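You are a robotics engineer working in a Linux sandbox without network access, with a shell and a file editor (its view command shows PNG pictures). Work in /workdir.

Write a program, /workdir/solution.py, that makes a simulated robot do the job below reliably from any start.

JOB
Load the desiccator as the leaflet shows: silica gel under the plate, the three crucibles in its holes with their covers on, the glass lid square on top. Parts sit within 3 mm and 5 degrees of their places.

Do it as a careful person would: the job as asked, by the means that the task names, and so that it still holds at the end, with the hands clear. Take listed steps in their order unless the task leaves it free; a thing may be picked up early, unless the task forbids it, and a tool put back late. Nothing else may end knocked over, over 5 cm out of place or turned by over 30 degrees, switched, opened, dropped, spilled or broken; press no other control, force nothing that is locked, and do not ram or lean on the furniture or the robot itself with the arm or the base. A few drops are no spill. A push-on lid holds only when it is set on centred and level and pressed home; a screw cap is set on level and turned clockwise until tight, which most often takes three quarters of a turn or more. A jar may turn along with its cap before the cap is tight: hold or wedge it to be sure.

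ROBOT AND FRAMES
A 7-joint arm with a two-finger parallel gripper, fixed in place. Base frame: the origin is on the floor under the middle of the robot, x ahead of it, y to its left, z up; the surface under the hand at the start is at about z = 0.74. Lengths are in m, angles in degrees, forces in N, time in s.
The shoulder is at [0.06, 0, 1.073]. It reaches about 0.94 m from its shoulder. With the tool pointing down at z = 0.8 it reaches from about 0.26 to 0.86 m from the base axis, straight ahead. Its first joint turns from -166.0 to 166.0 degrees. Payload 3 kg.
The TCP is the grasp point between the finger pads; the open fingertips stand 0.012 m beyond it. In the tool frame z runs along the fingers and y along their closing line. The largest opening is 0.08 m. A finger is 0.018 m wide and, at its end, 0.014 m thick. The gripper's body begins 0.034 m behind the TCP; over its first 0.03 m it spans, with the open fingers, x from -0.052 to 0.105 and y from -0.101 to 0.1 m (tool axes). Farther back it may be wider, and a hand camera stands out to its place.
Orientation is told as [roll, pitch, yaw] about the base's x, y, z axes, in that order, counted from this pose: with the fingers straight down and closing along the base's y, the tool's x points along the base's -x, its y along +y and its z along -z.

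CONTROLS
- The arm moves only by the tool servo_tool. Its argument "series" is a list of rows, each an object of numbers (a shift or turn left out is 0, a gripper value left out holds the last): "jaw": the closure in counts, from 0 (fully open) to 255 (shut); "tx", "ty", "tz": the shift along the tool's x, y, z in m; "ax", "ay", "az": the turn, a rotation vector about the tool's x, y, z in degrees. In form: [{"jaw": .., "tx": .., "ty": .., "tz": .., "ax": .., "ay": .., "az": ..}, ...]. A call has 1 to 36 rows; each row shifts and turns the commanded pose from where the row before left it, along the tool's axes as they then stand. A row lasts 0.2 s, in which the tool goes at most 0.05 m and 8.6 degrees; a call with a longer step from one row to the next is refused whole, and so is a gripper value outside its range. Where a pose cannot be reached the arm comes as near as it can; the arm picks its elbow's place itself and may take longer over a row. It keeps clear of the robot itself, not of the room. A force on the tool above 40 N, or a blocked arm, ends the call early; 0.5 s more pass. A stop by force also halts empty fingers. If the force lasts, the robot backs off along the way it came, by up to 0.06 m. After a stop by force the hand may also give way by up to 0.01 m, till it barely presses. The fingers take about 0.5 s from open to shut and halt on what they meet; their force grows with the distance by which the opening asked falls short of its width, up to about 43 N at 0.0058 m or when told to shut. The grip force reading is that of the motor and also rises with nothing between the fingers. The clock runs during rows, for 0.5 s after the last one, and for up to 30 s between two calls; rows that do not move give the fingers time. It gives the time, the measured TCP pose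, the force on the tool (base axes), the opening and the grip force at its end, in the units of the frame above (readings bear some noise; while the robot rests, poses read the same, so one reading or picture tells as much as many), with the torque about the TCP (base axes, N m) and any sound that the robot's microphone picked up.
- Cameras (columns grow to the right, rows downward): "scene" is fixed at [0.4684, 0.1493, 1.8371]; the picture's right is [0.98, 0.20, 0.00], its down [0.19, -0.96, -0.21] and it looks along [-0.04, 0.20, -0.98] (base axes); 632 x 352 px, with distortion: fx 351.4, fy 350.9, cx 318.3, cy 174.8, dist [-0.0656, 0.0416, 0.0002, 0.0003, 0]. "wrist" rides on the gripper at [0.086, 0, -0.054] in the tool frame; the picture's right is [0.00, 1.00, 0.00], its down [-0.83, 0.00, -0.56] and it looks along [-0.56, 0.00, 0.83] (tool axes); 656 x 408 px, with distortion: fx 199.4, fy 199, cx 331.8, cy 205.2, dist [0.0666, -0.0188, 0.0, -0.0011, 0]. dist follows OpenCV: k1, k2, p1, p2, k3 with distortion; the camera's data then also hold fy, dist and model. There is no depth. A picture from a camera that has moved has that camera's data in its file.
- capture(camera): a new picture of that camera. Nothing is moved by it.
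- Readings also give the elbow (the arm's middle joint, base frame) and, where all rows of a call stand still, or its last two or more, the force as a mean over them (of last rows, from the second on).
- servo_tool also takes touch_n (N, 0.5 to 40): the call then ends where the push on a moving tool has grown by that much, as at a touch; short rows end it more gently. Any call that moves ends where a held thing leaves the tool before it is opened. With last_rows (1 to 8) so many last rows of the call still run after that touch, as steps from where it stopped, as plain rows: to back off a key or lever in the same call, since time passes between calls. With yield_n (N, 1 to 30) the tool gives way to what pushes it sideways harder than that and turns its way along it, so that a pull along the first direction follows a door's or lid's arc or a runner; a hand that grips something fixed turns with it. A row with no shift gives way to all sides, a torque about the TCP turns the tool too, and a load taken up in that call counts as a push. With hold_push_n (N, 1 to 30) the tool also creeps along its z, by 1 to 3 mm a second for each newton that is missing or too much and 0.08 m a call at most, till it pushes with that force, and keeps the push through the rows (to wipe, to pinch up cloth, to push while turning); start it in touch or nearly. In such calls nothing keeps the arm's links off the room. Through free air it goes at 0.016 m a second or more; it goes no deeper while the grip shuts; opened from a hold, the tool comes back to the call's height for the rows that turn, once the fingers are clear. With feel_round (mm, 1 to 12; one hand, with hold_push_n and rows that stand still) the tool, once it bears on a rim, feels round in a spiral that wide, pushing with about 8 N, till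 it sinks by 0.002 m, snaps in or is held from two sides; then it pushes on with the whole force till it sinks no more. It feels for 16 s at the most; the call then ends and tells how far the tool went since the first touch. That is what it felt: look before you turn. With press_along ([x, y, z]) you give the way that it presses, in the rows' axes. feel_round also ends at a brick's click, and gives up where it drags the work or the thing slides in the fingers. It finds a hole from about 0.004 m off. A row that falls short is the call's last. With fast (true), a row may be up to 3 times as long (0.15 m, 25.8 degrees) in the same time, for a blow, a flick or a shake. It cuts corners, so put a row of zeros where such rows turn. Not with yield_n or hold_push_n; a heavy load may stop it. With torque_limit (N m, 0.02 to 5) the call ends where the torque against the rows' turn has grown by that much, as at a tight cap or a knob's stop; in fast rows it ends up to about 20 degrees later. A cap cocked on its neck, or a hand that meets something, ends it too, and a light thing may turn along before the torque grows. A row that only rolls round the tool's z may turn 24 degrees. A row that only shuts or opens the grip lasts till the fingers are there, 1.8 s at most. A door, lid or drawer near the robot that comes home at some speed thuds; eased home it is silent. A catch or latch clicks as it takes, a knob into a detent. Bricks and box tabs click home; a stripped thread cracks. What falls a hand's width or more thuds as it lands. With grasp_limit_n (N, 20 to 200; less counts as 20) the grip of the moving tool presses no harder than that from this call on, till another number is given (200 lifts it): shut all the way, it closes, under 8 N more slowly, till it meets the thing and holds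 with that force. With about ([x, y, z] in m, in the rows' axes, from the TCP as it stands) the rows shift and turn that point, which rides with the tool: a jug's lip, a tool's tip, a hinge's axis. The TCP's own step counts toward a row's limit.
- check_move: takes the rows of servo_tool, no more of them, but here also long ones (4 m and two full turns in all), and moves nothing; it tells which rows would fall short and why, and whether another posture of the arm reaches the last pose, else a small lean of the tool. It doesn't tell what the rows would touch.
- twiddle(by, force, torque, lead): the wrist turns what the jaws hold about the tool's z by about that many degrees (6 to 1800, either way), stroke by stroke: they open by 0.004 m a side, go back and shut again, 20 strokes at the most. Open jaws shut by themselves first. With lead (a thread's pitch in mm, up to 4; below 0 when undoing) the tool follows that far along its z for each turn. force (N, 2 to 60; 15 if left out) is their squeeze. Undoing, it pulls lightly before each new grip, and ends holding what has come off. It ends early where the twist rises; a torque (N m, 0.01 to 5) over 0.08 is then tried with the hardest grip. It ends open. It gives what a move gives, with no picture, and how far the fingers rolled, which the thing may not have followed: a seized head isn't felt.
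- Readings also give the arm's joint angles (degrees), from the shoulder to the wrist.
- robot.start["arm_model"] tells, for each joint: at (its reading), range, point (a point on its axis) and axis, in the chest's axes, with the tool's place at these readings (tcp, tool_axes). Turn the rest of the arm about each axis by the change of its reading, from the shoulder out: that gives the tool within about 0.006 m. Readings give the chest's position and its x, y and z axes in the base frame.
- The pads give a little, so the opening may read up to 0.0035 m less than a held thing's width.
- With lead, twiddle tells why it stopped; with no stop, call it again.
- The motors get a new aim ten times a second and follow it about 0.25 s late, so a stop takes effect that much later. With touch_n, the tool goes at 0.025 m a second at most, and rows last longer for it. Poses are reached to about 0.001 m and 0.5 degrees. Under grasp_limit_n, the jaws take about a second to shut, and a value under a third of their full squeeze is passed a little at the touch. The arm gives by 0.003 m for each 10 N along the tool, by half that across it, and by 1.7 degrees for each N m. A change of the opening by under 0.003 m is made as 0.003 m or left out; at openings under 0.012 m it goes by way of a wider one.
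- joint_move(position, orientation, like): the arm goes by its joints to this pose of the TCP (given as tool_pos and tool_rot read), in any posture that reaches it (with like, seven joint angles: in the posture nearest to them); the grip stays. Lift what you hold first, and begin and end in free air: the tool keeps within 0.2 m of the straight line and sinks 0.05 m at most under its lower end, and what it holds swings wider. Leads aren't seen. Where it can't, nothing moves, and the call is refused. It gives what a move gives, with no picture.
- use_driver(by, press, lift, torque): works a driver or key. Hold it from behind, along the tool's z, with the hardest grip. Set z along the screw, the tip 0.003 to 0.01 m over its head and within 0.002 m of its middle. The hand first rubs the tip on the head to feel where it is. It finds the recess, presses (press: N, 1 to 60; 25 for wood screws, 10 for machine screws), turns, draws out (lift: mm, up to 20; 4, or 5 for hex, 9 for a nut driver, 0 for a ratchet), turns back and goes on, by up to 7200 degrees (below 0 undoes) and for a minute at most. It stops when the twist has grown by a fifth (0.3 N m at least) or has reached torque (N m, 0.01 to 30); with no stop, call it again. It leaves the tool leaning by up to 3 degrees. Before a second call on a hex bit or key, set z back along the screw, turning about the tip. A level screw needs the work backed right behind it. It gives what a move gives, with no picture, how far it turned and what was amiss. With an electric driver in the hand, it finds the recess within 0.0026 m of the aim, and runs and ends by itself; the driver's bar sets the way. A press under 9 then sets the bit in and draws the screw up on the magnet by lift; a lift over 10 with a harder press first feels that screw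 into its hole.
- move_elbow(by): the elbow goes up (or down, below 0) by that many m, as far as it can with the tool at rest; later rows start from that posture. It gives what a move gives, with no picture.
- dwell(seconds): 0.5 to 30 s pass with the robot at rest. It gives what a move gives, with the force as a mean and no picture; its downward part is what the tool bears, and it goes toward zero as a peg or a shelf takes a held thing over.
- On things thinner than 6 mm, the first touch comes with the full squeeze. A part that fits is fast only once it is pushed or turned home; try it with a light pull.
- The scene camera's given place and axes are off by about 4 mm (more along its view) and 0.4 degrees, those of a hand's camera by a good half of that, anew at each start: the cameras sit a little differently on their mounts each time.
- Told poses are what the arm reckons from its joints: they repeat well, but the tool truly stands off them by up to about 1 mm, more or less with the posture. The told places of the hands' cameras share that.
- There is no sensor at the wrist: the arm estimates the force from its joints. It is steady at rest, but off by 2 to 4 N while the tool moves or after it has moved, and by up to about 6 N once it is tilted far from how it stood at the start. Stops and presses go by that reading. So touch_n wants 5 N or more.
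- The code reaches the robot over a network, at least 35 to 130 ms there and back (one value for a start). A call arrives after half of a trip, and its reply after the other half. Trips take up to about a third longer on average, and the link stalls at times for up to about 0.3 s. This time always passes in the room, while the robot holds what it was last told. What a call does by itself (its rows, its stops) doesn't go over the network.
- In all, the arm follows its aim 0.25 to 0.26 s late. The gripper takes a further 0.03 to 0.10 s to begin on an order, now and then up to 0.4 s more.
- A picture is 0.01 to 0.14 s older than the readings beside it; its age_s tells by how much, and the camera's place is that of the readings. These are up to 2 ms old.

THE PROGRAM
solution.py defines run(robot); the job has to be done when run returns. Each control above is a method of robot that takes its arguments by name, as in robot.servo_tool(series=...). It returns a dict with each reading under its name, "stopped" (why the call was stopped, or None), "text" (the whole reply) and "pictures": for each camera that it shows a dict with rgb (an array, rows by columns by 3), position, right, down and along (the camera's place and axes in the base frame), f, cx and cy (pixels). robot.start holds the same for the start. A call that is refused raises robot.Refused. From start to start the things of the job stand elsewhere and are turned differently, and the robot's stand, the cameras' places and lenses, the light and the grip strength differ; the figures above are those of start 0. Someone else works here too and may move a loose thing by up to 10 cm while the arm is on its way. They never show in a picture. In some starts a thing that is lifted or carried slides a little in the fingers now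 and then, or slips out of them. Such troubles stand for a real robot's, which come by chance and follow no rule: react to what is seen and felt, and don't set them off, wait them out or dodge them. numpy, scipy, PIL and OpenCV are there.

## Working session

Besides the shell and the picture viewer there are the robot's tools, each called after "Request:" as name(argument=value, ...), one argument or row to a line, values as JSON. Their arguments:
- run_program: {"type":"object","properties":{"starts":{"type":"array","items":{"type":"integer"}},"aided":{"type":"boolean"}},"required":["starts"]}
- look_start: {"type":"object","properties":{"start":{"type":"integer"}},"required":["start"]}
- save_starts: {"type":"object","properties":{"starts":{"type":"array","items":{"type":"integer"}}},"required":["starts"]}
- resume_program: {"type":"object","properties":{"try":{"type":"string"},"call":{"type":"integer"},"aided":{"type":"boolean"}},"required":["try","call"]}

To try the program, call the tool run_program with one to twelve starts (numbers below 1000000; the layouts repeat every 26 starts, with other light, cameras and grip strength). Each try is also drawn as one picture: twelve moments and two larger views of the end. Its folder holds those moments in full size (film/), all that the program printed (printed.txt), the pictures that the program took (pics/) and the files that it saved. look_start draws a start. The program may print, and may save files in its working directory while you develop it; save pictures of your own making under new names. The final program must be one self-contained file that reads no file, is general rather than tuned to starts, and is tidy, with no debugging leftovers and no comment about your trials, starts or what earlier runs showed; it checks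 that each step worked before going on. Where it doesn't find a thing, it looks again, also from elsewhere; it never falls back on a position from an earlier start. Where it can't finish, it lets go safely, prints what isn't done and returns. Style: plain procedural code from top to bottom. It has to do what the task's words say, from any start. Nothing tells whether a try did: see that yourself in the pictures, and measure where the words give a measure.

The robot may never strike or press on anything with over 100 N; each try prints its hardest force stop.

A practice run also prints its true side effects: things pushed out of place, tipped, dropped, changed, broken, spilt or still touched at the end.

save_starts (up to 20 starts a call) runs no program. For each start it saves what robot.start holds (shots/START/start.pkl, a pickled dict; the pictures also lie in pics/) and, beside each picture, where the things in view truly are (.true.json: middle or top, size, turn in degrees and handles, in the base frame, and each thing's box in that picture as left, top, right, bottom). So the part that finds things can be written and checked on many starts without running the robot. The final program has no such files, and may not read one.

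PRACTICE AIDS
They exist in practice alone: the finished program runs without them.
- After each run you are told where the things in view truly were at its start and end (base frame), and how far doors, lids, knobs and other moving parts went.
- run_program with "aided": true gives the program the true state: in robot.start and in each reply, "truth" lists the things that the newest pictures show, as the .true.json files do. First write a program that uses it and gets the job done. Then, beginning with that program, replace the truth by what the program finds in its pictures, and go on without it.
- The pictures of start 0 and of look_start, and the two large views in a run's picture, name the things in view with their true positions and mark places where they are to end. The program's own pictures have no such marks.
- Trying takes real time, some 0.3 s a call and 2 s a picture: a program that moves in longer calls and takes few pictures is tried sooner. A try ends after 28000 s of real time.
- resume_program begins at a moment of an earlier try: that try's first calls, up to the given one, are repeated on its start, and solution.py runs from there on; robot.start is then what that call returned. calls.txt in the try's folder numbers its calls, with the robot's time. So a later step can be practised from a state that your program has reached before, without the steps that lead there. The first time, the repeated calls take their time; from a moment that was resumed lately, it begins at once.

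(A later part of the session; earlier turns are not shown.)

```bash
cd /workdir; cp solution.py dev_bak3/solution_final5.py; sed -n 1,520p solution.py
```

```text
"""Load a desiccator: silica gel can, plate, three crucibles, their covers, glass lid.

The parts are round, so each is found and measured by fitting the outline of its profile to the edges
in the hand camera's pictures. Each is then taken, set in its place and looked at again; one that was
moved, slipped or sits badly is found anew and brought again. The job itself is at the end of the file.
"""
import cv2
import numpy as np
from scipy.optimize import least_squares
from scipy.spatial.transform import Rotation

# ---------------------------------------------------------------- dimensions (m)
# A part's frame has its origin in the middle of its foot, with z along its axis.

TABLE = 0.74
TRAY_FLOOR = 0.004
TRAY_RIM = 0.010
BOWL_FLOOR = 0.006
BOWL_LEDGE = 0.046
BOWL_RIM = 0.086
BOWL_INSIDE = 0.0755
PLATE_TOP = 0.005
HOLE_RADIUS = 0.0146
HOLE_OFFSET = 0.039
CRUCIBLE_SINK = 0.017       # how far a crucible's foot lies under the plate's top
CRUCIBLE_PIVOT = 0.0205     # the height over its foot about which it rocks in its hole
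LYING_TILT = 76.4           # of the axis of a crucible that lies on its side, in degrees
COVER_SINK = 0.006          # how far a cover's plug reaches into its crucible

# Upright tubes (outer radius, inner radius, top) that enclose each part.
SOLIDS = {
    "bowl": [(0.090, 0.0545, BOWL_LEDGE), (0.090, BOWL_INSIDE, BOWL_RIM)],
    "can": [(0.028, 0.0, 0.030)],
    "plate": [(0.073, 0.0, 0.006), (0.0075, 0.0, 0.052)],
    "crucible": [(0.020, 0.0, 0.040)],
    "cover": [(0.022, 0.0, 0.009), (0.006, 0.0, 0.022)],
    "lid": [(0.090, 0.0, 0.007), (0.078, 0.0, 0.025), (0.058, 0.0, 0.042), (0.035, 0.0, 0.050),
            (0.017, 0.0, 0.078)],
}
# Balls (height on the axis, radius) that enclose a crucible whichever way it lies.
FALLEN_CRUCIBLE = [(0.006, 0.013), (0.019, 0.016), (0.034, 0.021)]

# Profiles as corners (radius, height) in mm, from the foot outwards, up and back in. With each
# corner: the sign of the brightness step going outwards (0: either, None: not used) where its circle
# is an outline, where it is a crease, and along the outline of the wall that leads to the next corner.
PROFILES = {
    "can": [(27.6, 0.8, -1, None, -1), (27.6, 29.7, -1, None, None)],
    "plate": [(72.9, 0, None, None, None), (72.9, 4.7, -1, None, None), (7, 4.7, None, 1, 0),
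              (7, 50.5, None, None, None), (6, 51.5, 0, None, None)],
    "crucible": [(10.2, 0, 0, None, 0), (19.9, 40, -1, -1, None), (17.7, 40, 1, 1, None),
                 (8, 3, None, None, None)],
    "cover": [(15, 0, None, None, None), (16, 5.9, None, None, None), (21.4, 5.9, -1, None, None),
              (21.9, 8.2, -1, None, None), (5.9, 8.8, None, None, 0), (6.1, 21.2, None, None, None),
              (5.5, 22.1, 0, -1, None)],
    "bowl": [(89.3, 78, None, None, None), (89.3, 86, 0, 0, None), (76.4, 86, 1, 1, None),
             (74.4, 46, None, None, None)],
    "lid": [(89.6, 0, 0, None, None), (89.6, 6.1, 0, None, None), (79.5, 6.1, None, 0, None),
            (11, 50, None, None, None), (11, 58, None, None, None), (16.8, 62, 0, None, 0),
            (16.8, 74, 0, 0, None), (12.9, 78, 0, 0, None)],
}
GLASS = ("bowl", "lid")
PORCELAIN = ("crucible", "cover")
COUNTS = {"plate": 1, "bowl": 1, "lid": 1, "can": 1, "crucible": 3, "cover": 3}

# The match of its outline with a picture from which a part counts as seen.
SURE = {"plate": 0.6, "bowl": 0.5, "lid": 0.38, "can": 0.55, "crucible": 0.55, "cover": 0.56}
# The least swing of a part in the fingers that the camera tells from none, in degrees. A cover shows
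# too little of itself there to be measured; a bad hold on it is felt and seen when it is set down.
SWING_SEEN = {"plate": 2.5, "lid": 2.5, "can": 1.5, "crucible": 2.0}

# How a dropped part may come to rest in or on the bowl: its tilt in degrees and the height
# of its lowest edge over the table.
STANCES = {
    "can": [(0, BOWL_FLOOR), (0, BOWL_RIM)],
    "plate": [(0, BOWL_LEDGE), (0, BOWL_RIM), (12, 0.044), (22, 0.040), (32, 0.036)],
    "crucible": [(0, 0.034), (0, 0.051), (0, BOWL_RIM), (LYING_TILT, 0.051), (30, 0.038), (48, 0.044)],
    "cover": [(0, 0.068), (0, 0.051), (0, 0.080)],
    "lid": [(0, BOWL_RIM)],
}

# Height of the TCP over the part's foot, width there, opening to come with, to let go with, squeeze.
GRIPS = {
    "can": dict(height=0.034, width=0.055, opening=0.078, release=0.066, force=20),
    "plate": dict(height=0.044, width=0.014, opening=0.050, release=0.035, force=200),
    "crucible": dict(height=0.042, width=0.039, opening=0.054, release=0.047, force=25),
    "cover": dict(height=0.0235, width=0.012, opening=0.034, release=0.022, force=25),
    "lid": dict(height=0.071, width=0.034, opening=0.070, release=0.055, force=200),
}
CARRY_HEIGHT = TABLE + 0.115    # of a carried part's foot
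LEANS = (0, 5, -5, 10, -10, 15, -15, -20, -25, -30, -35, -40, -45)
RIGHTING_LEANS = range(-55, 40, 5)

UP = np.array([0.0, 0.0, 1.0])
FLAT = np.array([1.0, 1.0, 0.0])
TOOL_DOWN = np.diag([-1.0, 1.0, -1.0])
FULL_OPENING = 0.08
ARM_SPAN = 0.7165           # usable distance from the shoulder to the wrist
UPPER_ARM, FOREARM, FOREARM_KINK = 0.3266, 0.3928, 12.1
WRIST_BACK, WRIST_ASIDE = 0.207, 0.088
LINE_OF_SIGHT = np.linspace(0.45, 1.0, 8)[:, None] * [0.086, 0.0, -0.054]     # of the camera, in the tool frame
SWIVEL_RANGE = (-105.0, 195.0)

state = {}

# ---------------------------------------------------------------- moving the arm

def turn(vector):
    return Rotation.from_rotvec(vector).as_matrix()


def turn_onto(first, second):
    """The least turn that takes one unit vector to another."""
    normal = np.cross(first, second)
    sine = np.linalg.norm(normal)
    return turn(normal / max(sine, 1e-9) * np.arctan2(sine, first @ second))


def direction(degrees):
    return np.array([np.cos(np.radians(degrees)), np.sin(np.radians(degrees)), 0.0])


def bearing(point):
    """Direction from the shoulder to a point, in degrees."""
    offset = np.asarray(point)[:2] - state["shoulder"][:2]
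    return np.degrees(np.arctan2(offset[1], offset[0]))


def tool_axes(point, swivel=0.0, lean=0.0):
    """Tool axes at a point. With swivel 0 the camera is on the robot's side of the fingers;
    with a positive lean the fingers point away from the camera's side."""
    angles = [0.0, -lean, bearing(point) + swivel]
    return Rotation.from_euler("xyz", angles, degrees=True).as_matrix() @ TOOL_DOWN


def swivel_of(point, axes):
    heading = np.degrees(np.arctan2(axes[1, 1], axes[0, 1])) - 90.0
    return (heading - bearing(point) + 135.0) % 360.0 - 135.0


def wrist_place(point, axes):
    """Where the wrist is, seen from the shoulder, for a pose of the tool."""
    along = axes[:, 2]
    flange = point - WRIST_BACK * along - state["shoulder"]
    aside = flange - (flange @ along) * along
    return flange - WRIST_ASIDE * aside / np.linalg.norm(aside)


def reachable(point, axes):
    """Whether the arm is long enough for a pose and its wrist need not bend too far backwards."""
    wrist = wrist_place(point, axes)
    span = np.linalg.norm(wrist)
    if not 0.25 < span < ARM_SPAN:
        return False
    outward = direction(bearing(state["shoulder"] + wrist))
    at_wrist = np.arccos((FOREARM ** 2 + span ** 2 - UPPER_ARM ** 2) / (2 * FOREARM * span))
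    forearm_slope = np.degrees(np.arcsin(wrist[2] / span) - at_wrist) - FOREARM_KINK
    tool_slope = np.degrees(np.arctan2(axes[:, 2] @ outward, -axes[2, 2])) - 90.0
    sideways = abs(axes[:, 2] @ np.cross(UP, outward))
    return forearm_slope - tool_slope > (-18.0 if sideways < 0.15 else 10.0)


def within_reach(point, axes):
    """The point, drawn in towards the robot where the arm would be too short for it."""
    point = np.array(point, float)
    for _ in range(60):
        if np.linalg.norm(wrist_place(point, axes)) < ARM_SPAN:
            break
        point -= 0.002 * direction(bearing(point))
    return point


def take_reading(reply):
    state["reply"] = reply
    state["point"] = np.array(reply["tool_pos"], float)
    state["axes"] = Rotation.from_euler("xyz", reply["tool_rot"], degrees=True).as_matrix() @ TOOL_DOWN
    state["width"] = reply["grip_width"]


def rows_to(goal, goal_axes, step):
    """Rows along a straight line as far as the arm's reach allows; the wrist swivels the way that
    its last joint can."""
    start, start_axes = state["point"], state["axes"]
    first, last = swivel_of(start, start_axes), swivel_of(goal, goal_axes)
    sweep = np.radians(last - first + bearing(goal) - bearing(start))
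    rest = Rotation.from_matrix(start_axes.T @ turn(-sweep * UP) @ goal_axes).as_rotvec()
    angle = np.degrees(np.hypot(sweep, np.linalg.norm(rest)))
    count = int(np.ceil(max(np.linalg.norm(goal - start) / step, angle / 7.0, 1e-6)))
    rows, point, axes = [], start, start_axes
    for share in np.arange(1, count + 1) / count:
        next_axes = turn(sweep * share * UP) @ start_axes @ turn(rest * share)
        next_point = start + share * (goal - start)
        if angle > 10.0 and share < 1.0:
            next_point = within_reach(next_point, next_axes)
        shift = axes.T @ (next_point - point)
        shift *= min(1.0, 0.049 / max(np.linalg.norm(shift), 1e-9))
        angles = np.degrees(Rotation.from_matrix(axes.T @ next_axes).as_rotvec())
        rows.append(dict(zip(("tx", "ty", "tz", "ax", "ay", "az"), map(float, [*shift, *angles]))))
        point, axes = point + axes @ shift, next_axes
    return rows


def move(goal, axes=None, step=0.03, touch=None, opening=None):
    """Move the TCP to a pose. Returns False if it was stopped on its way or does not get there."""
    goal = np.asarray(goal, float)
    axes = state["axes"] if axes is None else axes
    options = {} if touch is None else {"touch_n": touch}
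    for _ in range(4):
        rows = rows_to(goal, axes, step)[:35] + [{"tz": 0.0}]
        if opening is not None:
            rows[0]["jaw"] = jaw_counts(opening)
        take_reading(state["robot"].servo_tool(series=rows, **options))
        if state["reply"]["stopped"]:
            return False
        if np.linalg.norm(goal - state["point"]) < 0.004 and np.trace(axes.T @ state["axes"]) > 2.998:
            return True
    return False


def jaw_counts(opening):
    return int(round(255 * (1.0 - np.clip(opening / FULL_OPENING, 0.0, 1.0))))


def set_jaws(opening, force=200):
    rows = [{"jaw": jaw_counts(opening)}, {"tz": 0.0}]
    take_reading(state["robot"].servo_tool(series=rows, grasp_limit_n=force))


def rise(height, step=0.03):
    goal = np.array([*state["point"][:2], height])
    return height < state["point"][2] + 0.001 or move(within_reach(goal, state["axes"]), step=step)


def raise_elbow():
    """Bring the elbow back up if it has swung far to one side. Returns whether it had."""
    aside = np.cross(UP, direction(bearing(state["point"])))
    swung = abs((state["reply"]["elbow"] - state["shoulder"]) @ aside) > 0.16
    if swung:
        take_reading(state["robot"].move_elbow(by=0.3))
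    return swung


def travel(goal, axes, height, opening=None):
    """Go up to a clear height, across, and down to the goal. Returns False if stopped on the way."""
    over = within_reach([*goal[:2], max(height, goal[2])], axes)
    done = rise(height) and move(over, axes, opening=opening)
    return done and (over[2] < goal[2] + 0.001 or move(within_reach(goal, axes), axes))


# ---------------------------------------------------------------- choosing a grip

def box_points(xs, ys, zs):
    spans = [np.linspace(a, b, 2 + int(abs(b - a) / 0.008)) for a, b in (xs, ys, zs)]
    return np.stack(np.meshgrid(*spans), -1).reshape(-1, 3)


def hand_points(opening):
    """Points that fill the fingers, the hand's body and its camera, in the tool frame."""
    half = opening / 2
    boxes = [((-0.021, 0.021), (-0.102, 0.102), (-0.040, -0.034)),
             ((-0.030, 0.030), (-0.102, 0.102), (-0.064, -0.060)),
             ((-0.052, -0.045), (-0.022, 0.022), (-0.052, -0.044)),
             ((0.070, 0.105), (-0.022, 0.022), (-0.060, -0.050))]
    boxes += [((x, x), (-0.04, 0.04), (-0.20, -0.10)) for x in (-0.055, 0.055)]
    for side in (-1, 1):
        boxes.append(((-0.009, 0.009), (side * half, side * (half + 0.014)), (-0.006, 0.012)))
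        boxes.append(((-0.010, 0.010), (side * half, side * (half + 0.020)), (-0.020, -0.014)))
        boxes.append(((-0.010, 0.010), (side * half, side * (half + 0.026)), (-0.034, -0.028)))
    return np.vstack([box_points(*box) for box in boxes])


def tubes_of(part):
    """Upright tubes (axis, outer radius, inner radius, height of the top) that enclose a part as it lies."""
    if has_fallen(part):
        balls = [(to_base(part, height * UP), radius) for height, radius in FALLEN_CRUCIBLE]
        return [(middle, radius, 0.0, middle[2] + radius) for middle, radius in balls]
    return [(part["foot"], outer, inner, part["foot"][2] + top) for outer, inner, top in SOLIDS[part["kind"]]]


def clearance(points, others):
    """Least distance from points to the table and to the other parts."""
    least = points[:, 2].min() - TABLE - TRAY_RIM + 0.004
    for other in others:
        for middle, outer, inner, top in tubes_of(other):
            apart = np.hypot(points[:, 0] - middle[0], points[:, 1] - middle[1])
            aside = np.maximum(apart - outer, inner - apart)
            least = min(least, np.hypot(np.maximum(aside, 0), np.maximum(points[:, 2] - top, 0)).min())
    return least


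def room_at(point, axes, hand, others):
    """The clearance of the hand in a pose; none if the arm cannot take that pose."""
    return clearance(point + hand @ axes.T, others) if reachable(point, axes) else 0.0


def grip_pose(part, swivel, lean):
    """Where the TCP stands, and how it is turned, to hold a part."""
    point = to_base(part, GRIPS[part["kind"]]["height"] * UP)
    return point, turn_onto(UP, part["axes"][:, 2]) @ tool_axes(point, swivel, lean)


def best_swivel(part, lean, opening, others, blocked=()):
    """The best (cost, swivel) at which the hand can stand round a part, or None."""
    hand = hand_points(opening)
    others = [other for other in others if distance(other, part) < 0.3]
    choices = []
    for swivel in np.arange(SWIVEL_RANGE[0], SWIVEL_RANGE[1] + 1, 7.5):
        point, axes = grip_pose(part, swivel, lean)
        gap = room_at(point, axes, hand, others)
        if gap > 0.002:
            cost = abs(swivel - (0.0 if lean >= 0 else 180.0)) / 60.0
            cost += 2.0 * (clearance(point + LINE_OF_SIGHT @ axes.T, others) < 0.002)
            cost += 3.0 * sum(abs(swivel - bad) < 20.0 for bad in blocked)
            choices.append((cost + 0.03 / min(gap, 0.015) - 2.0, swivel))
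    return min(choices, default=None)

# ---------------------------------------------------------------- the hand's camera

def camera_pose(view, error=None):
    """Place and axes of the camera for a view, corrected for the error of its mount."""
    error = state["mount_error"] if error is None else error
    return view["told_place"] + view["told_axes"] @ error[:3], view["told_axes"] @ turn(error[3:])


def project(view, points, error=None):
    eye, axes = camera_pose(view, error)
    local = (points - eye) @ axes
    depth = np.maximum(local[..., 2], 0.002)
    x, y = local[..., 0] / depth, local[..., 1] / depth
    k1, k2, p1, p2, k3 = view["dist"]
    r2 = np.minimum(x * x + y * y, 4.0)
    gain = 1 + r2 * (k1 + r2 * (k2 + r2 * k3))
    u = x * gain + 2 * p1 * x * y + p2 * (r2 + 2 * x * x)
    v = y * gain + p1 * (r2 + 2 * y * y) + 2 * p2 * x * y
    return np.stack([u, v], -1) * view["focal"] + view["centre"]


def sample(image, pixels):
    """Image values at a two-dimensional array of pixels; zero outside of the picture."""
    return cv2.remap(image, pixels.astype(np.float32), None, cv2.INTER_LINEAR)


def make_view(picture, point, axes, opening):
    """A picture with its lens, its brightness and orange images, their edges, and what the hand hides."""
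    told_axes = np.array([picture["right"], picture["down"], picture["along"]], float).T
    view = dict(told_place=np.array(picture["position"], float),
                told_axes=Rotation.from_matrix(told_axes).as_matrix(),
                focal=np.array([picture["f"], picture.get("fy", picture["f"])]),
                centre=np.array([picture["cx"], picture["cy"]]) - 0.5,
                dist=picture.get("dist", np.zeros(5)), point=point, axes=axes)
    rgb = picture["rgb"].astype(np.float32)
    rgb *= 140.0 / np.percentile(rgb, 70)
    for name, mix, blur, faint in (("light", (0.75, 0.15, 0.1), 0.7, 1.2), ("orange", (1, 0, -1), 0.9, 3.0)):
        image = cv2.GaussianBlur(rgb @ np.float32(mix), (0, 0), blur)
        slope = np.dstack([cv2.Sobel(image, cv2.CV_32F, 1, 0), cv2.Sobel(image, cv2.CV_32F, 0, 1)]) / 8
        sharp = slope - cv2.GaussianBlur(slope, (0, 0), 4.0)
        slope *= np.clip((sharp * slope).sum(2) / ((slope ** 2).sum(2) + 1e-9), 0.0, 1.0)[..., None]
        steep = np.linalg.norm(slope, axis=2, keepdims=True)
        floor = max(faint, 1.8 * float(np.median(steep)))
        view[name] = dict(image=image, edges=slope / np.sqrt(steep ** 2 + floor ** 2), floor=floor)
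    free = np.zeros(rgb.shape[:2], np.uint8)
    free[4:-4, 4:-4] = 1
    half = opening / 2
    hidden = [box_points((-0.02, 0.022), (y, y + 0.05), (-0.05, -0.032)) for y in (-0.1, -0.05, 0.0, 0.05)]
    for side in (-1, 1):
        pad = box_points((-0.0095, 0.0095), (side * half, side * (half + 0.013)), (-0.008, 0.0125))
        root = box_points((-0.011, 0.011), (side * (half + 0.008), side * (half + 0.024)), (-0.034, -0.02))
        hidden += [pad, np.vstack([pad[pad[:, 2] < 0], root])]
    for solid in hidden:
        corners = np.clip(project(view, point + solid @ axes.T), -2000, 2000)
        cv2.fillConvexPoly(free, cv2.convexHull(np.round(corners).astype(np.int32)), 0)
    view["free"] = cv2.erode(free, np.ones((5, 5), np.uint8)).astype(np.float32)
    return view


def look():
    """Take a picture with the hand's camera. Its place also steadies the reading of the tool's pose."""
    picture = state["robot"].capture(camera="wrist")["pictures"]["wrist"]
    place = np.array(picture["position"], float)
    axes = np.array([picture["right"], picture["down"], picture["along"]], float).T
    mounts = state["mounts"]
    mounts.append((axes.T @ (state["point"] - place), axes.T @ state["axes"]))
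    state["point"] = place + axes @ np.median([m[0] for m in mounts], axis=0)
    state["axes"] = Rotation.from_matrix(axes @ np.median([m[1] for m in mounts], axis=0)).as_matrix()
    return make_view(picture, state["point"], state["axes"], state["width"])


# ---------------------------------------------------------------- outlines of the parts

def new_part(kind, foot, axes=None):
    return dict(kind=kind, foot=np.array(foot, float), axes=np.eye(3) if axes is None else axes)


def to_base(part, local):
    return part["foot"] + np.asarray(local) @ part["axes"].T


def footprint(part):
    return SOLIDS[part["kind"]][0][0]


def distance(part, other):
    """How far two parts' feet are apart, seen from above."""
    return np.linalg.norm((part["foot"] - other["foot"])[:2])


def angle_between(part, other):
    return np.degrees(np.arccos(np.clip(part["axes"][:, 2] @ other["axes"][:, 2], -1.0, 1.0)))


def levelled(part):
    return new_part(part["kind"], part["foot"], turn_onto(part["axes"][:, 2], UP) @ part["axes"])


def tilt_of(part):
    return np.degrees(np.arccos(np.clip(part["axes"][2, 2], -1.0, 1.0)))


def has_fallen(part):
    return part["kind"] == "crucible" and tilt_of(part) > 22.0


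def middle_of(part):
    return to_base(part, SOLIDS[part["kind"]][-1][2] / 2 * UP)


def hole_places():
    return np.array([HOLE_OFFSET * direction(120 * k) + PLATE_TOP * UP for k in range(3)])


def corners_of(kind):
    corners = np.array([row[:2] for row in PROFILES[kind]], float) / 1000
    return np.vstack([[0.0, corners[0, 1]], corners, [0.0, corners[-1, 1]]])


def extent(part, way):
    """How far a part reaches from the origin in a given direction."""
    radii, heights = corners_of(part["kind"]).T
    local = way @ part["axes"]
    return part["foot"] @ way + (heights * local[2] + radii * np.hypot(*local[:2])).max(initial=0.0)


def resting(kind, point, axes):
    """A part that is turned in a given way, with its middle over a point and its lowest edge at that height."""
    part = new_part(kind, np.zeros(3), axes)
    return new_part(kind, point + extent(part, -UP) * UP - middle_of(part) * FLAT, axes)


def hidden_by(part, points, eye):
    """Which points have some of a part between them and the eye."""
    start = (points - part["foot"]) @ part["axes"]
    ray = (eye - part["foot"]) @ part["axes"] - start
    ray /= np.linalg.norm(ray, axis=1, keepdims=True)
    climb = np.where(np.abs(ray[:, 2]) < 1e-6, 1e-6, ray[:, 2])
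    corners = corners_of(part["kind"])
    hidden = np.zeros(len(points), bool)
    for (r0, z0), (r1, z1) in zip(corners, corners[1:]):
        if z1 - z0 < 0.001 or (part["kind"] in GLASS and max(r0, r1) > 0.02):
            continue
        ends = np.stack([z0 + 0.0002 - start[:, 2], z1 - 0.0002 - start[:, 2]]) / climb
        first, last = np.maximum(ends.min(0), 0.001), np.minimum(ends.max(0), 0.2)
        lengths = first + (last - first) * np.linspace(0, 1, 16)[:, None]
        passed = start + lengths[..., None] * ray
        wall = r0 + (r1 - r0) * (passed[..., 2] - z0) / (z1 - z0)
        hidden |= (last > first) & (np.hypot(passed[..., 0], passed[..., 1]) < wall - 0.0003).any(0)
    return hidden


def behind_flange(bowl, points, eye):
    """Which points have the bowl's frosted flange between them and the eye."""
    share = (bowl["foot"][2] + BOWL_RIM - points[:, 2]) / np.maximum(eye[2] - points[:, 2], 1e-6)
    radius = np.linalg.norm((points + share[:, None] * (eye - points) - bowl["foot"]) * FLAT, axis=1)
    return (share > 0) & (share < 1) & (radius > BOWL_INSIDE - 0.001) & (radius < footprint(bowl) + 0.001)


def outline(view, part, others=(), spacing=2.5, with_holes=True):
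    """The edge points of a part that a view should show: in the part's frame, in the picture,
    their outward normals there, and the sign of the brightness step along these."""
    kind = part["kind"]
    eye = camera_pose(view)[0]
    local_eye = (eye - part["foot"]) @ part["axes"]
    pitch = spacing * max(np.linalg.norm(local_eye), 0.05) / view["focal"][0]
    corners = corners_of(kind)
    most = 24 if kind == "lid" and tilt_of(part) > 20.0 else 150    # a leaning lid shows little but its knob
    pieces = []

    def circle(radius):
        angles = np.linspace(0, 2 * np.pi, int(np.clip(2 * np.pi * radius / pitch, 12, most)), endpoint=False)
        outward = np.stack([np.cos(angles), np.sin(angles), 0 * angles], -1)
        return outward, np.cross(UP, outward)

    def add(points, along, outward, sign, chosen, outer=False):
        if sign is not None:
            pieces.append(np.hstack([points, along, outward, np.tile([sign, outer], (len(points), 1))])[chosen])

    for k, (_, _, as_outline, as_crease, as_wall) in enumerate(PROFILES[kind], 1):
        (radius, height), before, after = corners[k], corners[k] - corners[k - 1], corners[k + 1] - corners[k]
        outward, along = circle(radius)
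        points = radius * outward + height * UP
        faces = [((local_eye - points) * (dz * outward - dr * UP)).sum(1) > 0 for dr, dz in (before, after)]
        add(points, along, outward, as_outline, faces[0] != faces[1], outer=after[1] > 0 or before[1] > 0)
        add(points, along, outward, None if tilt_of(part) > 55.0 else as_crease, faces[0] & faces[1])
        if as_wall is not None:
            edge_on = (radius + after[0] / after[1] * (local_eye[2] - height)) / np.hypot(*local_eye[:2])
            share = np.linspace(0.1, 0.9, int(np.clip(after[1] / pitch, 3, 20)))[:, None]
            for side in (-1, 1) if abs(edge_on) < 1 else ():
                angle = np.arctan2(local_eye[1], local_eye[0]) + side * np.arccos(edge_on)
                outward = direction(np.degrees(angle)) + 0 * share
                along = after[0] * outward + after[1] * UP
                add(radius * outward + height * UP + share * along, along / np.linalg.norm(after),
                    outward, as_wall, share[:, 0] > 0)
    if kind == "plate" and with_holes:
        outward, along = circle(HOLE_RADIUS)
        for middle in hole_places():
            add(middle + HOLE_RADIUS * outward, along, outward, 1, outward @ (local_eye - middle) > 0)
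    table = np.vstack(pieces)
    points = to_base(part, table[:, :3])
    pixels = project(view, points)
    along, outward = (project(view, points + 1e-4 * table[:, k:k + 3] @ part["axes"].T) - pixels for k in (3, 6))
    normals = along[:, ::-1] * [1, -1] / (np.linalg.norm(along, axis=1, keepdims=True) + 1e-12)
    normals *= np.where((normals * outward).sum(1) < 0, -1, 1)[:, None]
```

Request:
run_program(
  starts=[167,168,169,170,171,172,173,174,175,176,177,178],
  aided=false,
)

```text
start 167: the program ran to its end; ended at 338 s after 228 calls; force stops 0; side effects: none; picture: runs/053_start167/film.png
truly, at the start (base frame, m): desiccator bowl middle [0.708, -0.081, 0.783], turned -110.0 degrees; silica gel can middle [0.699, -0.483, 0.759], turned -93.0 degrees; porcelain plate middle [0.611, 0.197, 0.77], turned -69.0 degrees; crucible middle [0.753, -0.276, 0.764], turned -93.0 degrees; crucible cover middle [0.669, -0.269, 0.755], turned -93.0 degrees; crucible middle [0.749, -0.348, 0.764], turned -93.0 degrees; crucible cover middle [0.665, -0.343, 0.755], turned -93.0 degrees; crucible middle [0.745, -0.42, 0.764], turned -93.0 degrees; crucible cover middle [0.661, -0.417, 0.755], turned -93.0 degrees; desiccator lid middle [0.805, 0.2, 0.783], turned -89.0 degrees; crucible tray middle [0.705, -0.379, 0.745], turned -93.0 degrees
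truly, at the end (base frame, m): desiccator bowl middle [0.708, -0.081, 0.783], turned -110.0 degrees; porcelain plate middle [0.708, -0.083, 0.812], turned -96.0 degrees; crucible middle [0.685, -0.115, 0.794], turned 0.0 degrees; crucible cover middle [0.747, -0.088, 0.819], turned -47.0 degrees; crucible middle [0.692, -0.048, 0.794], turned -134.0 degrees; crucible cover middle [0.685, -0.115, 0.819], turned -67.0 degrees; crucible cover middle [0.692, -0.048, 0.819], turned -71.0 degrees; desiccator lid middle [0.708, -0.082, 0.865], turned -111.0 degrees; desiccator tray middle [0.717, 0.199, 0.745], turned -89.0 degrees
The can sits within 1.1 mm of its place.
The plate sits within 1.0 mm of its place.
The crucible sits within 0.9 mm of its place.
The crucible sits within 1.1 mm of its place.
The crucible is not where it was.
The crucible sits within 1.1 mm of its place.
The crucible sits within 0.9 mm of its place.
The crucible sits within 1.2 mm of its place.
The cover sits within 0.6 mm of its place.
The cover sits within 0.4 mm of its place.
The cover sits within 0.5 mm of its place.
The cover sits within 0.8 mm of its place.
The cover sits within 0.4 mm of its place.
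The lid sits within 1.1 mm of its place.
The desiccator is loaded.

start 168: the program ran to its end; ended at 358 s after 248 calls; force stops 0; side effects: none; picture: runs/053_start168/film.png
truly, at the start (base frame, m): desiccator bowl middle [0.495, 0.385, 0.783], turned -38.0 degrees; silica gel can middle [0.774, -0.04, 0.755], turned 167.0 degrees; porcelain plate middle [0.233, 0.481, 0.77], turned -27.0 degrees; crucible middle [0.655, 0.274, 0.764], turned -45.0 degrees; crucible cover middle [0.543, 0.151, 0.751], turned 74.0 degrees; crucible middle [0.706, 0.223, 0.764], turned -45.0 degrees; crucible cover middle [0.646, 0.164, 0.755], turned -45.0 degrees; crucible middle [0.757, 0.173, 0.764], turned -45.0 degrees; crucible cover middle [0.699, 0.112, 0.755], turned -45.0 degrees; desiccator lid middle [0.374, 0.614, 0.783], turned -47.0 degrees; crucible tray middle [0.7, 0.17, 0.745], turned -45.0 degrees
truly, at the end (base frame, m): desiccator bowl middle [0.495, 0.385, 0.783], turned -38.0 degrees; porcelain plate middle [0.495, 0.384, 0.812], turned -56.0 degrees; crucible cover middle [0.528, 0.405, 0.819], turned 98.0 degrees; crucible cover middle [0.46, 0.401, 0.819], turned -22.0 degrees; crucible cover middle [0.498, 0.345, 0.819], turned -17.0 degrees; desiccator lid middle [0.495, 0.384, 0.865], turned -68.0 degrees; desiccator tray middle [0.31, 0.554, 0.745], turned -47.0 degrees; crucible tray middle [0.7, 0.17, 0.745], turned -45.0 degrees
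The can sits within 1.1 mm of its place.
The plate sits within 0.3 mm of its place.
The crucible has left the fingers.
The crucible sits within 0.5 mm of its place.
The crucible sits within 1.3 mm of its place.
The crucible sits within 0.5 mm of its place.
The crucible sits within 0.6 mm of its place.
The crucible sits within 0.5 mm of its place.
The cover sits within 0.9 mm of its place.
The cover sits within 0.4 mm of its place.
The cover sits within 0.6 mm of its place.
The cover sits within 0.8 mm of its place.
The cover sits within 0.2 mm of its place.
The lid sits within 0.9 mm of its place.
The desiccator is loaded.

start 169: the program ran to its end; ended at 343 s after 234 calls; force stops 0; side effects: none; picture: runs/053_start169/film.png
truly, at the start (base frame, m): desiccator bowl middle [0.583, 0.411, 0.783], turned -83.0 degrees; silica gel can middle [0.844, 0.096, 0.759], turned -45.0 degrees; porcelain plate middle [0.285, 0.499, 0.77], turned -30.0 degrees; crucible middle [0.725, 0.274, 0.764], turned -45.0 degrees; crucible cover middle [0.665, 0.216, 0.755], turned -45.0 degrees; crucible middle [0.776, 0.223, 0.764], turned -45.0 degrees; crucible cover middle [0.717, 0.164, 0.755], turned -45.0 degrees; crucible middle [0.827, 0.173, 0.764], turned -45.0 degrees; crucible cover middle [0.769, 0.112, 0.755], turned -45.0 degrees; desiccator lid middle [0.435, 0.623, 0.783], turned -50.0 degrees; desiccator tray middle [0.367, 0.567, 0.745], turned -50.0 degrees
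truly, at the end (base frame, m): desiccator bowl middle [0.583, 0.411, 0.783], turned -83.0 degrees; porcelain plate middle [0.584, 0.41, 0.812], turned -59.0 degrees; crucible cover middle [0.618, 0.431, 0.819], turned -27.0 degrees; crucible middle [0.55, 0.429, 0.794], turned -86.0 degrees; crucible cover middle [0.55, 0.43, 0.819], turned -25.0 degrees; crucible middle [0.585, 0.371, 0.794], turned 38.0 degrees; crucible cover middle [0.585, 0.372, 0.819], turned -18.0 degrees; desiccator lid middle [0.583, 0.411, 0.865], turned -67.0 degrees; desiccator tray middle [0.367, 0.567, 0.745], turned -50.0 degrees
The can has left the fingers.
The can sits within 1.4 mm of its place.
The plate sits within 1.3 mm of its place.
The crucible sits within 0.2 mm of its place.
The crucible sits within 0.9 mm of its place.
The crucible sits within 0.6 mm of its place.
The crucible sits within 1.0 mm of its place.
The crucible sits within 0.5 mm of its place.
The cover sits within 0.2 mm of its place.
The cover sits within 0.4 mm of its place.
The cover sits within 0.5 mm of its place.
The cover sits within 0.5 mm of its place.
The cover sits within 0.5 mm of its place.
The lid sits within 1.5 mm of its place.
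The desiccator is loaded.

start 170: the program ran to its end; ended at 359 s after 242 calls; force stops 0; side effects: none; picture: runs/053_start170/film.png
truly, at the start (base frame, m): desiccator bowl middle [0.431, 0.479, 0.783], turned -42.0 degrees; silica gel can middle [0.764, 0.106, 0.755], turned 138.0 degrees; porcelain plate middle [0.177, 0.566, 0.77], turned -27.0 degrees; crucible middle [0.584, 0.345, 0.764], turned -45.0 degrees; crucible cover middle [0.366, 0.329, 0.751], turned -125.0 degrees; crucible middle [0.635, 0.294, 0.764], turned -45.0 degrees; crucible cover middle [0.576, 0.235, 0.755], turned -45.0 degrees; crucible middle [0.686, 0.243, 0.764], turned -45.0 degrees; crucible cover middle [0.628, 0.182, 0.755], turned -45.0 degrees; desiccator lid middle [0.319, 0.698, 0.783], turned -47.0 degrees; crucible tray middle [0.629, 0.24, 0.745], turned -45.0 degrees
truly, at the end (base frame, m): desiccator bowl middle [0.431, 0.479, 0.783], turned -42.0 degrees; porcelain plate middle [0.432, 0.478, 0.812], turned -52.0 degrees; crucible cover middle [0.464, 0.502, 0.819], turned -121.0 degrees; crucible cover middle [0.397, 0.492, 0.819], turned -36.0 degrees; crucible cover middle [0.439, 0.439, 0.819], turned -14.0 degrees; desiccator lid middle [0.431, 0.479, 0.865], turned -64.0 degrees; desiccator tray middle [0.255, 0.638, 0.745], turned -47.0 degrees; crucible tray middle [0.629, 0.24, 0.745], turned -45.0 degrees
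The can sits within 0.3 mm of its place.
The plate sits within 1.5 mm of its place.
The crucible sits within 0.8 mm of its place.
The crucible does not sit right.
The crucible sits within 0.2 mm of its place.
The crucible sits within 0.4 mm of its place.
The crucible sits within 0.3 mm of its place.
The crucible sits within 1.2 mm of its place.
The cover sits within 0.6 mm of its place.
The cover sits within 0.7 mm of its place.
The cover sits within 0.8 mm of its place.
The cover sits within 0.6 mm of its place.
The cover sits within 0.6 mm of its place.
The lid sits within 0.4 mm of its place.
The desiccator is loaded.

start 171: the program ran to its end; ended at 367 s after 251 calls; force stops 0; side effects: none; picture: runs/053_start171/film.png
truly, at the start (base frame, m): desiccator bowl middle [0.479, 0.416, 0.783], turned -50.0 degrees; silica gel can middle [0.864, 0.037, 0.755], turned 99.0 degrees; porcelain plate middle [0.26, 0.539, 0.77], turned -24.0 degrees; crucible middle [0.69, 0.31, 0.764], turned -45.0 degrees; crucible cover middle [0.588, 0.183, 0.753], turned 108.0 degrees; crucible middle [0.741, 0.259, 0.764], turned -45.0 degrees; crucible cover middle [0.682, 0.199, 0.755], turned -45.0 degrees; crucible middle [0.792, 0.208, 0.764], turned -45.0 degrees; crucible cover middle [0.734, 0.147, 0.755], turned -45.0 degrees; desiccator lid middle [0.394, 0.679, 0.783], turned -44.0 degrees; crucible tray middle [0.735, 0.205, 0.745], turned -45.0 degrees
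truly, at the end (base frame, m): desiccator bowl middle [0.479, 0.416, 0.783], turned -50.0 degrees; porcelain plate middle [0.48, 0.417, 0.812], turned -48.0 degrees; crucible cover middle [0.509, 0.443, 0.819], turned 110.0 degrees; crucible cover middle [0.444, 0.429, 0.819], turned -30.0 degrees; crucible cover middle [0.489, 0.379, 0.819], turned -16.0 degrees; desiccator lid middle [0.48, 0.417, 0.865], turned -63.0 degrees; desiccator tray middle [0.333, 0.615, 0.745], turned -44.0 degrees
The can sits within 1.0 mm of its place.
The plate sits within 0.7 mm of its place.
The crucible sits within 0.7 mm of its place.
The crucible is not where it was.
The crucible does not sit right.
The crucible does not sit right.
The crucible sits within 0.4 mm of its place.
The crucible sits within 0.8 mm of its place.
The crucible sits within 0.3 mm of its place.
The crucible sits within 1.2 mm of its place.
The cover sits within 0.3 mm of its place.
The cover sits within 0.2 mm of its place.
The cover sits within 0.1 mm of its place.
The cover sits within 0.2 mm of its place.
The cover sits within 0.4 mm of its place.
The lid sits within 0.9 mm of its place.
The desiccator is loaded.

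start 172: the program ran to its end; ended at 488 s after 317 calls; force stops 0; side effects: none; picture: runs/053_start172/film.png
truly, at the start (base frame, m): desiccator bowl middle [0.539, 0.343, 0.783], turned -48.0 degrees; silica gel can middle [0.898, 0.015, 0.755], turned -40.0 degrees; porcelain plate middle [0.322, 0.464, 0.77], turned -28.0 degrees; crucible middle [0.725, 0.274, 0.764], turned -45.0 degrees; crucible cover middle [0.609, 0.155, 0.751], turned 81.0 degrees; crucible middle [0.776, 0.223, 0.764], turned -45.0 degrees; crucible cover middle [0.717, 0.164, 0.755], turned -45.0 degrees; crucible middle [0.827, 0.173, 0.764], turned -45.0 degrees; crucible cover middle [0.769, 0.112, 0.755], turned -45.0 degrees; desiccator lid middle [0.466, 0.593, 0.783], turned -48.0 degrees; desiccator tray middle [0.401, 0.535, 0.745], turned -48.0 degrees
truly, at the end (base frame, m): desiccator bowl middle [0.539, 0.344, 0.783], turned -48.0 degrees; porcelain plate middle [0.541, 0.344, 0.812], turned -54.0 degrees; crucible cover middle [0.574, 0.368, 0.819], turned 101.0 degrees; crucible cover middle [0.547, 0.306, 0.819], turned -19.0 degrees; crucible cover middle [0.507, 0.36, 0.819], turned -22.0 degrees; desiccator lid middle [0.54, 0.343, 0.865], turned -68.0 degrees; desiccator tray middle [0.401, 0.535, 0.745], turned -48.0 degrees; crucible tray middle [0.771, 0.17, 0.745], turned -45.0 degrees
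The can does not sit right.
The can sits within 0.4 mm of its place.
The plate sits within 0.9 mm of its place.
The crucible sits within 1.7 mm of its place.
The crucible does not sit right.
The crucible does not sit right.
The crucible does not sit right.
The crucible sits within 0.6 mm of its place.
The crucible is not where it was.
The crucible sits within 1.1 mm of its place.
The crucible sits within 0.2 mm of its place.
The crucible sits within 1.2 mm of its place.
The cover sits within 0.9 mm of its place.
The cover sits within 0.6 mm of its place.
The cover sits within 0.2 mm of its place.
The cover sits within 1.1 mm of its place.
The cover sits within 0.6 mm of its place.
The lid sits within 0.6 mm of its place.
The desiccator is loaded.

start 173: the program ran to its end; ended at 339 s after 229 calls; force stops 0; side effects: none; picture: runs/053_start173/film.png
truly, at the start (base frame, m): desiccator bowl middle [0.571, 0.378, 0.783], turned -63.0 degrees; silica gel can middle [0.845, 0.081, 0.759], turned -47.0 degrees; porcelain plate middle [0.291, 0.497, 0.77], turned -19.0 degrees; crucible middle [0.732, 0.263, 0.764], turned -47.0 degrees; crucible cover middle [0.669, 0.207, 0.755], turned -47.0 degrees; crucible middle [0.781, 0.211, 0.764], turned -47.0 degrees; crucible cover middle [0.72, 0.153, 0.755], turned -47.0 degrees; crucible middle [0.831, 0.158, 0.764], turned -47.0 degrees; crucible cover middle [0.771, 0.099, 0.755], turned -47.0 degrees; desiccator lid middle [0.414, 0.646, 0.783], turned -39.0 degrees; desiccator tray middle [0.358, 0.578, 0.745], turned -39.0 degrees
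truly, at the end (base frame, m): desiccator bowl middle [0.571, 0.378, 0.783], turned -63.0 degrees; porcelain plate middle [0.571, 0.379, 0.812], turned -48.0 degrees; crucible cover middle [0.6, 0.406, 0.819], turned 2.0 degrees; crucible middle [0.579, 0.341, 0.794], turned 45.0 degrees; crucible cover middle [0.58, 0.342, 0.819], turned -27.0 degrees; crucible middle [0.534, 0.391, 0.794], turned -80.0 degrees; crucible cover middle [0.533, 0.391, 0.819], turned -16.0 degrees; desiccator lid middle [0.571, 0.379, 0.865], turned -64.0 degrees; desiccator tray middle [0.358, 0.578, 0.745], turned -39.0 degrees
The can sits within 1.2 mm of its place.
The plate sits within 0.9 mm of its place.
The crucible sits within 0.3 mm of its place.
The crucible sits within 1.1 mm of its place.
The crucible sits within 1.0 mm of its place.
The crucible sits within 0.8 mm of its place.
The crucible sits within 1.5 mm of its place.
The cover sits within 0.7 mm of its place.
The cover is not where it was.
The cover sits within 0.4 mm of its place.
The cover sits within 0.8 mm of its place.
The cover sits within 1.0 mm of its place.
The cover sits within 0.4 mm of its place.
The lid sits within 0.9 mm of its place.
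The desiccator is loaded.

start 174: the program ran to its end; ended at 363 s after 240 calls; force stops 0; side effects: none; picture: runs/053_start174/film.png
truly, at the start (base frame, m): desiccator bowl middle [0.45, 0.417, 0.783], turned -32.0 degrees; silica gel can middle [0.748, -0.006, 0.755], turned -159.0 degrees; porcelain plate middle [0.19, 0.518, 0.77], turned -28.0 degrees; crucible middle [0.619, 0.31, 0.764], turned -45.0 degrees; crucible cover middle [0.502, 0.19, 0.751], turned 10.0 degrees; crucible middle [0.67, 0.259, 0.764], turned -45.0 degrees; crucible cover middle [0.611, 0.199, 0.755], turned -45.0 degrees; crucible middle [0.721, 0.208, 0.764], turned -45.0 degrees; crucible cover middle [0.663, 0.147, 0.755], turned -45.0 degrees; desiccator lid middle [0.334, 0.648, 0.783], turned -48.0 degrees; desiccator tray middle [0.269, 0.589, 0.745], turned -48.0 degrees
truly, at the end (base frame, m): desiccator bowl middle [0.45, 0.417, 0.783], turned -32.0 degrees; porcelain plate middle [0.452, 0.416, 0.812], turned -57.0 degrees; crucible cover middle [0.485, 0.438, 0.819], turned 34.0 degrees; crucible cover middle [0.417, 0.434, 0.819], turned 4.0 degrees; crucible cover middle [0.454, 0.378, 0.819], turned -14.0 degrees; desiccator lid middle [0.451, 0.418, 0.865], turned -68.0 degrees; desiccator tray middle [0.269, 0.589, 0.745], turned -48.0 degrees; crucible tray middle [0.665, 0.205, 0.745], turned -45.0 degrees; desiccator leaflet middle [0.739, 0.553, 0.873], turned -45.0 degrees
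The can sits within 1.6 mm of its place.
The plate sits within 1.0 mm of its place.
The crucible sits within 0.6 mm of its place.
The crucible sits within 1.9 mm of its place.
The crucible does not sit right.
The crucible sits within 0.6 mm of its place.
The crucible sits within 1.2 mm of its place.
The crucible sits within 1.6 mm of its place.
The cover sits within 0.1 mm of its place.
The cover sits within 0.1 mm of its place.
The cover sits within 0.5 mm of its place.
The cover sits within 0.3 mm of its place.
The cover sits within 0.3 mm of its place.
The lid sits within 0.8 mm of its place.
The desiccator is loaded.

start 175: the program ran to its end; ended at 322 s after 220 calls; force stops 0; side effects: none; picture: runs/053_start175/film.png
truly, at the start (base frame, m): desiccator bowl middle [0.539, 0.466, 0.783], turned -56.0 degrees; silica gel can middle [0.775, 0.036, 0.755], turned 0.0 degrees; porcelain plate middle [0.219, 0.576, 0.77], turned -27.0 degrees; crucible middle [0.655, 0.345, 0.764], turned -45.0 degrees; crucible cover middle [0.573, 0.194, 0.751], turned 137.0 degrees; crucible middle [0.706, 0.294, 0.764], turned -45.0 degrees; crucible cover middle [0.646, 0.235, 0.755], turned -45.0 degrees; crucible middle [0.757, 0.243, 0.764], turned -45.0 degrees; crucible cover middle [0.699, 0.182, 0.755], turned -45.0 degrees; desiccator lid middle [0.362, 0.708, 0.783], turned -47.0 degrees; desiccator tray middle [0.297, 0.648, 0.745], turned -47.0 degrees
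truly, at the end (base frame, m): desiccator bowl middle [0.539, 0.466, 0.783], turned -56.0 degrees; porcelain plate middle [0.54, 0.468, 0.812], turned -57.0 degrees; crucible cover middle [0.506, 0.487, 0.819], turned 175.0 degrees; crucible middle [0.505, 0.486, 0.794], turned -83.0 degrees; crucible cover middle [0.573, 0.49, 0.819], turned -23.0 degrees; crucible middle [0.542, 0.43, 0.794], turned 35.0 degrees; crucible cover middle [0.543, 0.43, 0.819], turned -19.0 degrees; desiccator lid middle [0.54, 0.466, 0.865], turned -70.0 degrees; crucible tray middle [0.7, 0.24, 0.745], turned -45.0 degrees; desiccator tray middle [0.297, 0.648, 0.745], turned -47.0 degrees
The can sits within 0.4 mm of its place.
The plate sits within 1.3 mm of its place.
The crucible sits within 1.1 mm of its place.
The crucible sits within 1.2 mm of its place.
The crucible sits within 0.7 mm of its place.
The crucible sits within 0.1 mm of its place.
The crucible sits within 0.3 mm of its place.
The cover sits within 0.2 mm of its place.
The cover sits within 0.1 mm of its place.
The cover sits within 0.1 mm of its place.
The cover sits within 0.2 mm of its place.
The cover sits within 0.2 mm of its place.
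The lid sits within 0.8 mm of its place.
The desiccator is loaded.

start 176: the program ran to its end; ended at 419 s after 271 calls; force stops 0; side effects: none; picture: runs/053_start176/film.png
truly, at the start (base frame, m): desiccator bowl middle [0.561, 0.428, 0.783], turned -70.0 degrees; silica gel can middle [0.86, -0.042, 0.755], turned -119.0 degrees; porcelain plate middle [0.286, 0.508, 0.77], turned -27.0 degrees; crucible middle [0.725, 0.274, 0.764], turned -45.0 degrees; crucible cover middle [0.649, 0.123, 0.753], turned 173.0 degrees; crucible middle [0.776, 0.223, 0.764], turned -45.0 degrees; crucible cover middle [0.717, 0.164, 0.755], turned -45.0 degrees; crucible middle [0.827, 0.173, 0.764], turned -45.0 degrees; crucible cover middle [0.769, 0.112, 0.755], turned -45.0 degrees; desiccator lid middle [0.427, 0.641, 0.783], turned -47.0 degrees
truly, at the end (base frame, m): desiccator bowl middle [0.561, 0.429, 0.783], turned -70.0 degrees; porcelain plate middle [0.56, 0.431, 0.812], turned -54.0 degrees; crucible middle [0.592, 0.454, 0.794], turned -21.0 degrees; crucible cover middle [0.524, 0.447, 0.819], turned 175.0 degrees; crucible middle [0.524, 0.447, 0.794], turned 100.0 degrees; crucible cover middle [0.592, 0.454, 0.819], turned -18.0 degrees; crucible middle [0.564, 0.392, 0.794], turned 40.0 degrees; crucible cover middle [0.564, 0.393, 0.819], turned -17.0 degrees; desiccator lid middle [0.561, 0.429, 0.865], turned -66.0 degrees; desiccator tray middle [0.363, 0.581, 0.745], turned -47.0 degrees
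The can does not sit right.
The can sits within 1.2 mm of its place.
The plate sits within 1.4 mm of its place.
The crucible sits within 0.8 mm of its place.
The crucible sits within 1.8 mm of its place.
The crucible sits within 0.1 mm of its place.
The crucible sits within 0.4 mm of its place.
The crucible sits within 0.9 mm of its place.
The cover sits within 0.4 mm of its place.
The cover sits within 0.6 mm of its place.
The cover sits within 0.3 mm of its place.
The cover sits within 0.8 mm of its place.
The cover sits within 0.5 mm of its place.
The lid has left the fingers.
The lid sits within 0.3 mm of its place.
The desiccator is loaded.

start 177: the program ran to its end; ended at 521 s after 332 calls; force stops 0; side effects: none; picture: runs/053_start177/film.png
truly, at the start (base frame, m): desiccator bowl middle [0.58, 0.487, 0.783], turned -48.0 degrees; silica gel can middle [0.918, 0.086, 0.755], turned -164.0 degrees; porcelain plate middle [0.332, 0.544, 0.77], turned -23.0 degrees; crucible middle [0.725, 0.345, 0.764], turned -45.0 degrees; crucible cover middle [0.638, 0.208, 0.753], turned -15.0 degrees; crucible middle [0.776, 0.294, 0.764], turned -45.0 degrees; crucible cover middle [0.717, 0.235, 0.755], turned -45.0 degrees; crucible middle [0.827, 0.243, 0.764], turned -45.0 degrees; crucible cover middle [0.769, 0.182, 0.755], turned -45.0 degrees; desiccator lid middle [0.464, 0.686, 0.783], turned -43.0 degrees
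truly, at the end (base frame, m): desiccator bowl middle [0.593, 0.402, 0.783], turned -48.0 degrees; porcelain plate middle [0.593, 0.4, 0.812], turned -48.0 degrees; crucible middle [0.601, 0.362, 0.794], turned 52.0 degrees; crucible cover middle [0.622, 0.425, 0.819], turned -19.0 degrees; crucible middle [0.556, 0.412, 0.794], turned -88.0 degrees; crucible cover middle [0.602, 0.362, 0.819], turned -11.0 degrees; crucible cover middle [0.557, 0.413, 0.819], turned -18.0 degrees; desiccator lid middle [0.594, 0.402, 0.865], turned -65.0 degrees; crucible tray middle [0.771, 0.24, 0.745], turned -45.0 degrees; desiccator tray middle [0.404, 0.622, 0.745], turned -43.0 degrees
The can does not sit right.
The can sits within 1.1 mm of its place.
The plate sits within 1.4 mm of its place.
The crucible sits within 0.7 mm of its place.
The crucible does not sit right.
The crucible sits within 0.2 mm of its place.
The crucible does not sit right.
The crucible does not sit right.
The crucible does not sit right.
The crucible sits within 1.9 mm of its place.
The crucible sits within 2.8 mm of its place.
The crucible sits within 1.3 mm of its place.
The cover sits within 0.9 mm of its place.
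The cover sits within 1.0 mm of its place.
The cover sits within 0.2 mm of its place.
The cover sits within 0.9 mm of its place.
The cover sits within 1.0 mm of its place.
The lid sits within 1.4 mm of its place.
The desiccator is loaded.

start 178: the program ran to its end; ended at 399 s after 261 calls; force stops 0; side effects: none; picture: runs/053_start178/film.png
truly, at the start (base frame, m): desiccator bowl middle [0.564, 0.5, 0.783], turned -47.0 degrees; silica gel can middle [0.918, 0.161, 0.755], turned 171.0 degrees; porcelain plate middle [0.306, 0.57, 0.77], turned -25.0 degrees; crucible middle [0.69, 0.38, 0.764], turned -45.0 degrees; crucible cover middle [0.629, 0.322, 0.755], turned -45.0 degrees; crucible middle [0.741, 0.33, 0.764], turned -45.0 degrees; crucible cover middle [0.682, 0.27, 0.755], turned -45.0 degrees; crucible middle [0.792, 0.279, 0.764], turned -45.0 degrees; crucible cover middle [0.734, 0.218, 0.755], turned -45.0 degrees; desiccator lid middle [0.444, 0.707, 0.783], turned -45.0 degrees
truly, at the end (base frame, m): desiccator bowl middle [0.564, 0.5, 0.783], turned -47.0 degrees; porcelain plate middle [0.565, 0.5, 0.812], turned -47.0 degrees; crucible middle [0.594, 0.527, 0.794], turned -1.0 degrees; crucible cover middle [0.595, 0.527, 0.819], turned -60.0 degrees; crucible middle [0.528, 0.512, 0.794], turned -75.0 degrees; crucible cover middle [0.529, 0.512, 0.819], turned -29.0 degrees; crucible middle [0.574, 0.462, 0.794], turned 35.0 degrees; crucible cover middle [0.575, 0.463, 0.819], turned -21.0 degrees; desiccator lid middle [0.565, 0.501, 0.865], turned -62.0 degrees; desiccator tray middle [0.381, 0.644, 0.745], turned -45.0 degrees
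The can sits within 1.4 mm of its place.
The plate sits within 0.8 mm of its place.
The crucible sits within 1.4 mm of its place.
The crucible sits within 1.1 mm of its place.
The crucible does not sit right.
The crucible sits within 1.7 mm of its place.
The crucible sits within 1.6 mm of its place.
The crucible sits within 2.7 mm of its place.
The cover sits within 0.4 mm of its place.
The cover sits within 0.6 mm of its place.
The cover sits within 0.7 mm of its place.
The cover sits within 0.7 mm of its place.
The cover sits within 0.8 mm of its place.
The lid sits within 1.1 mm of its place.
The desiccator is loaded.
```

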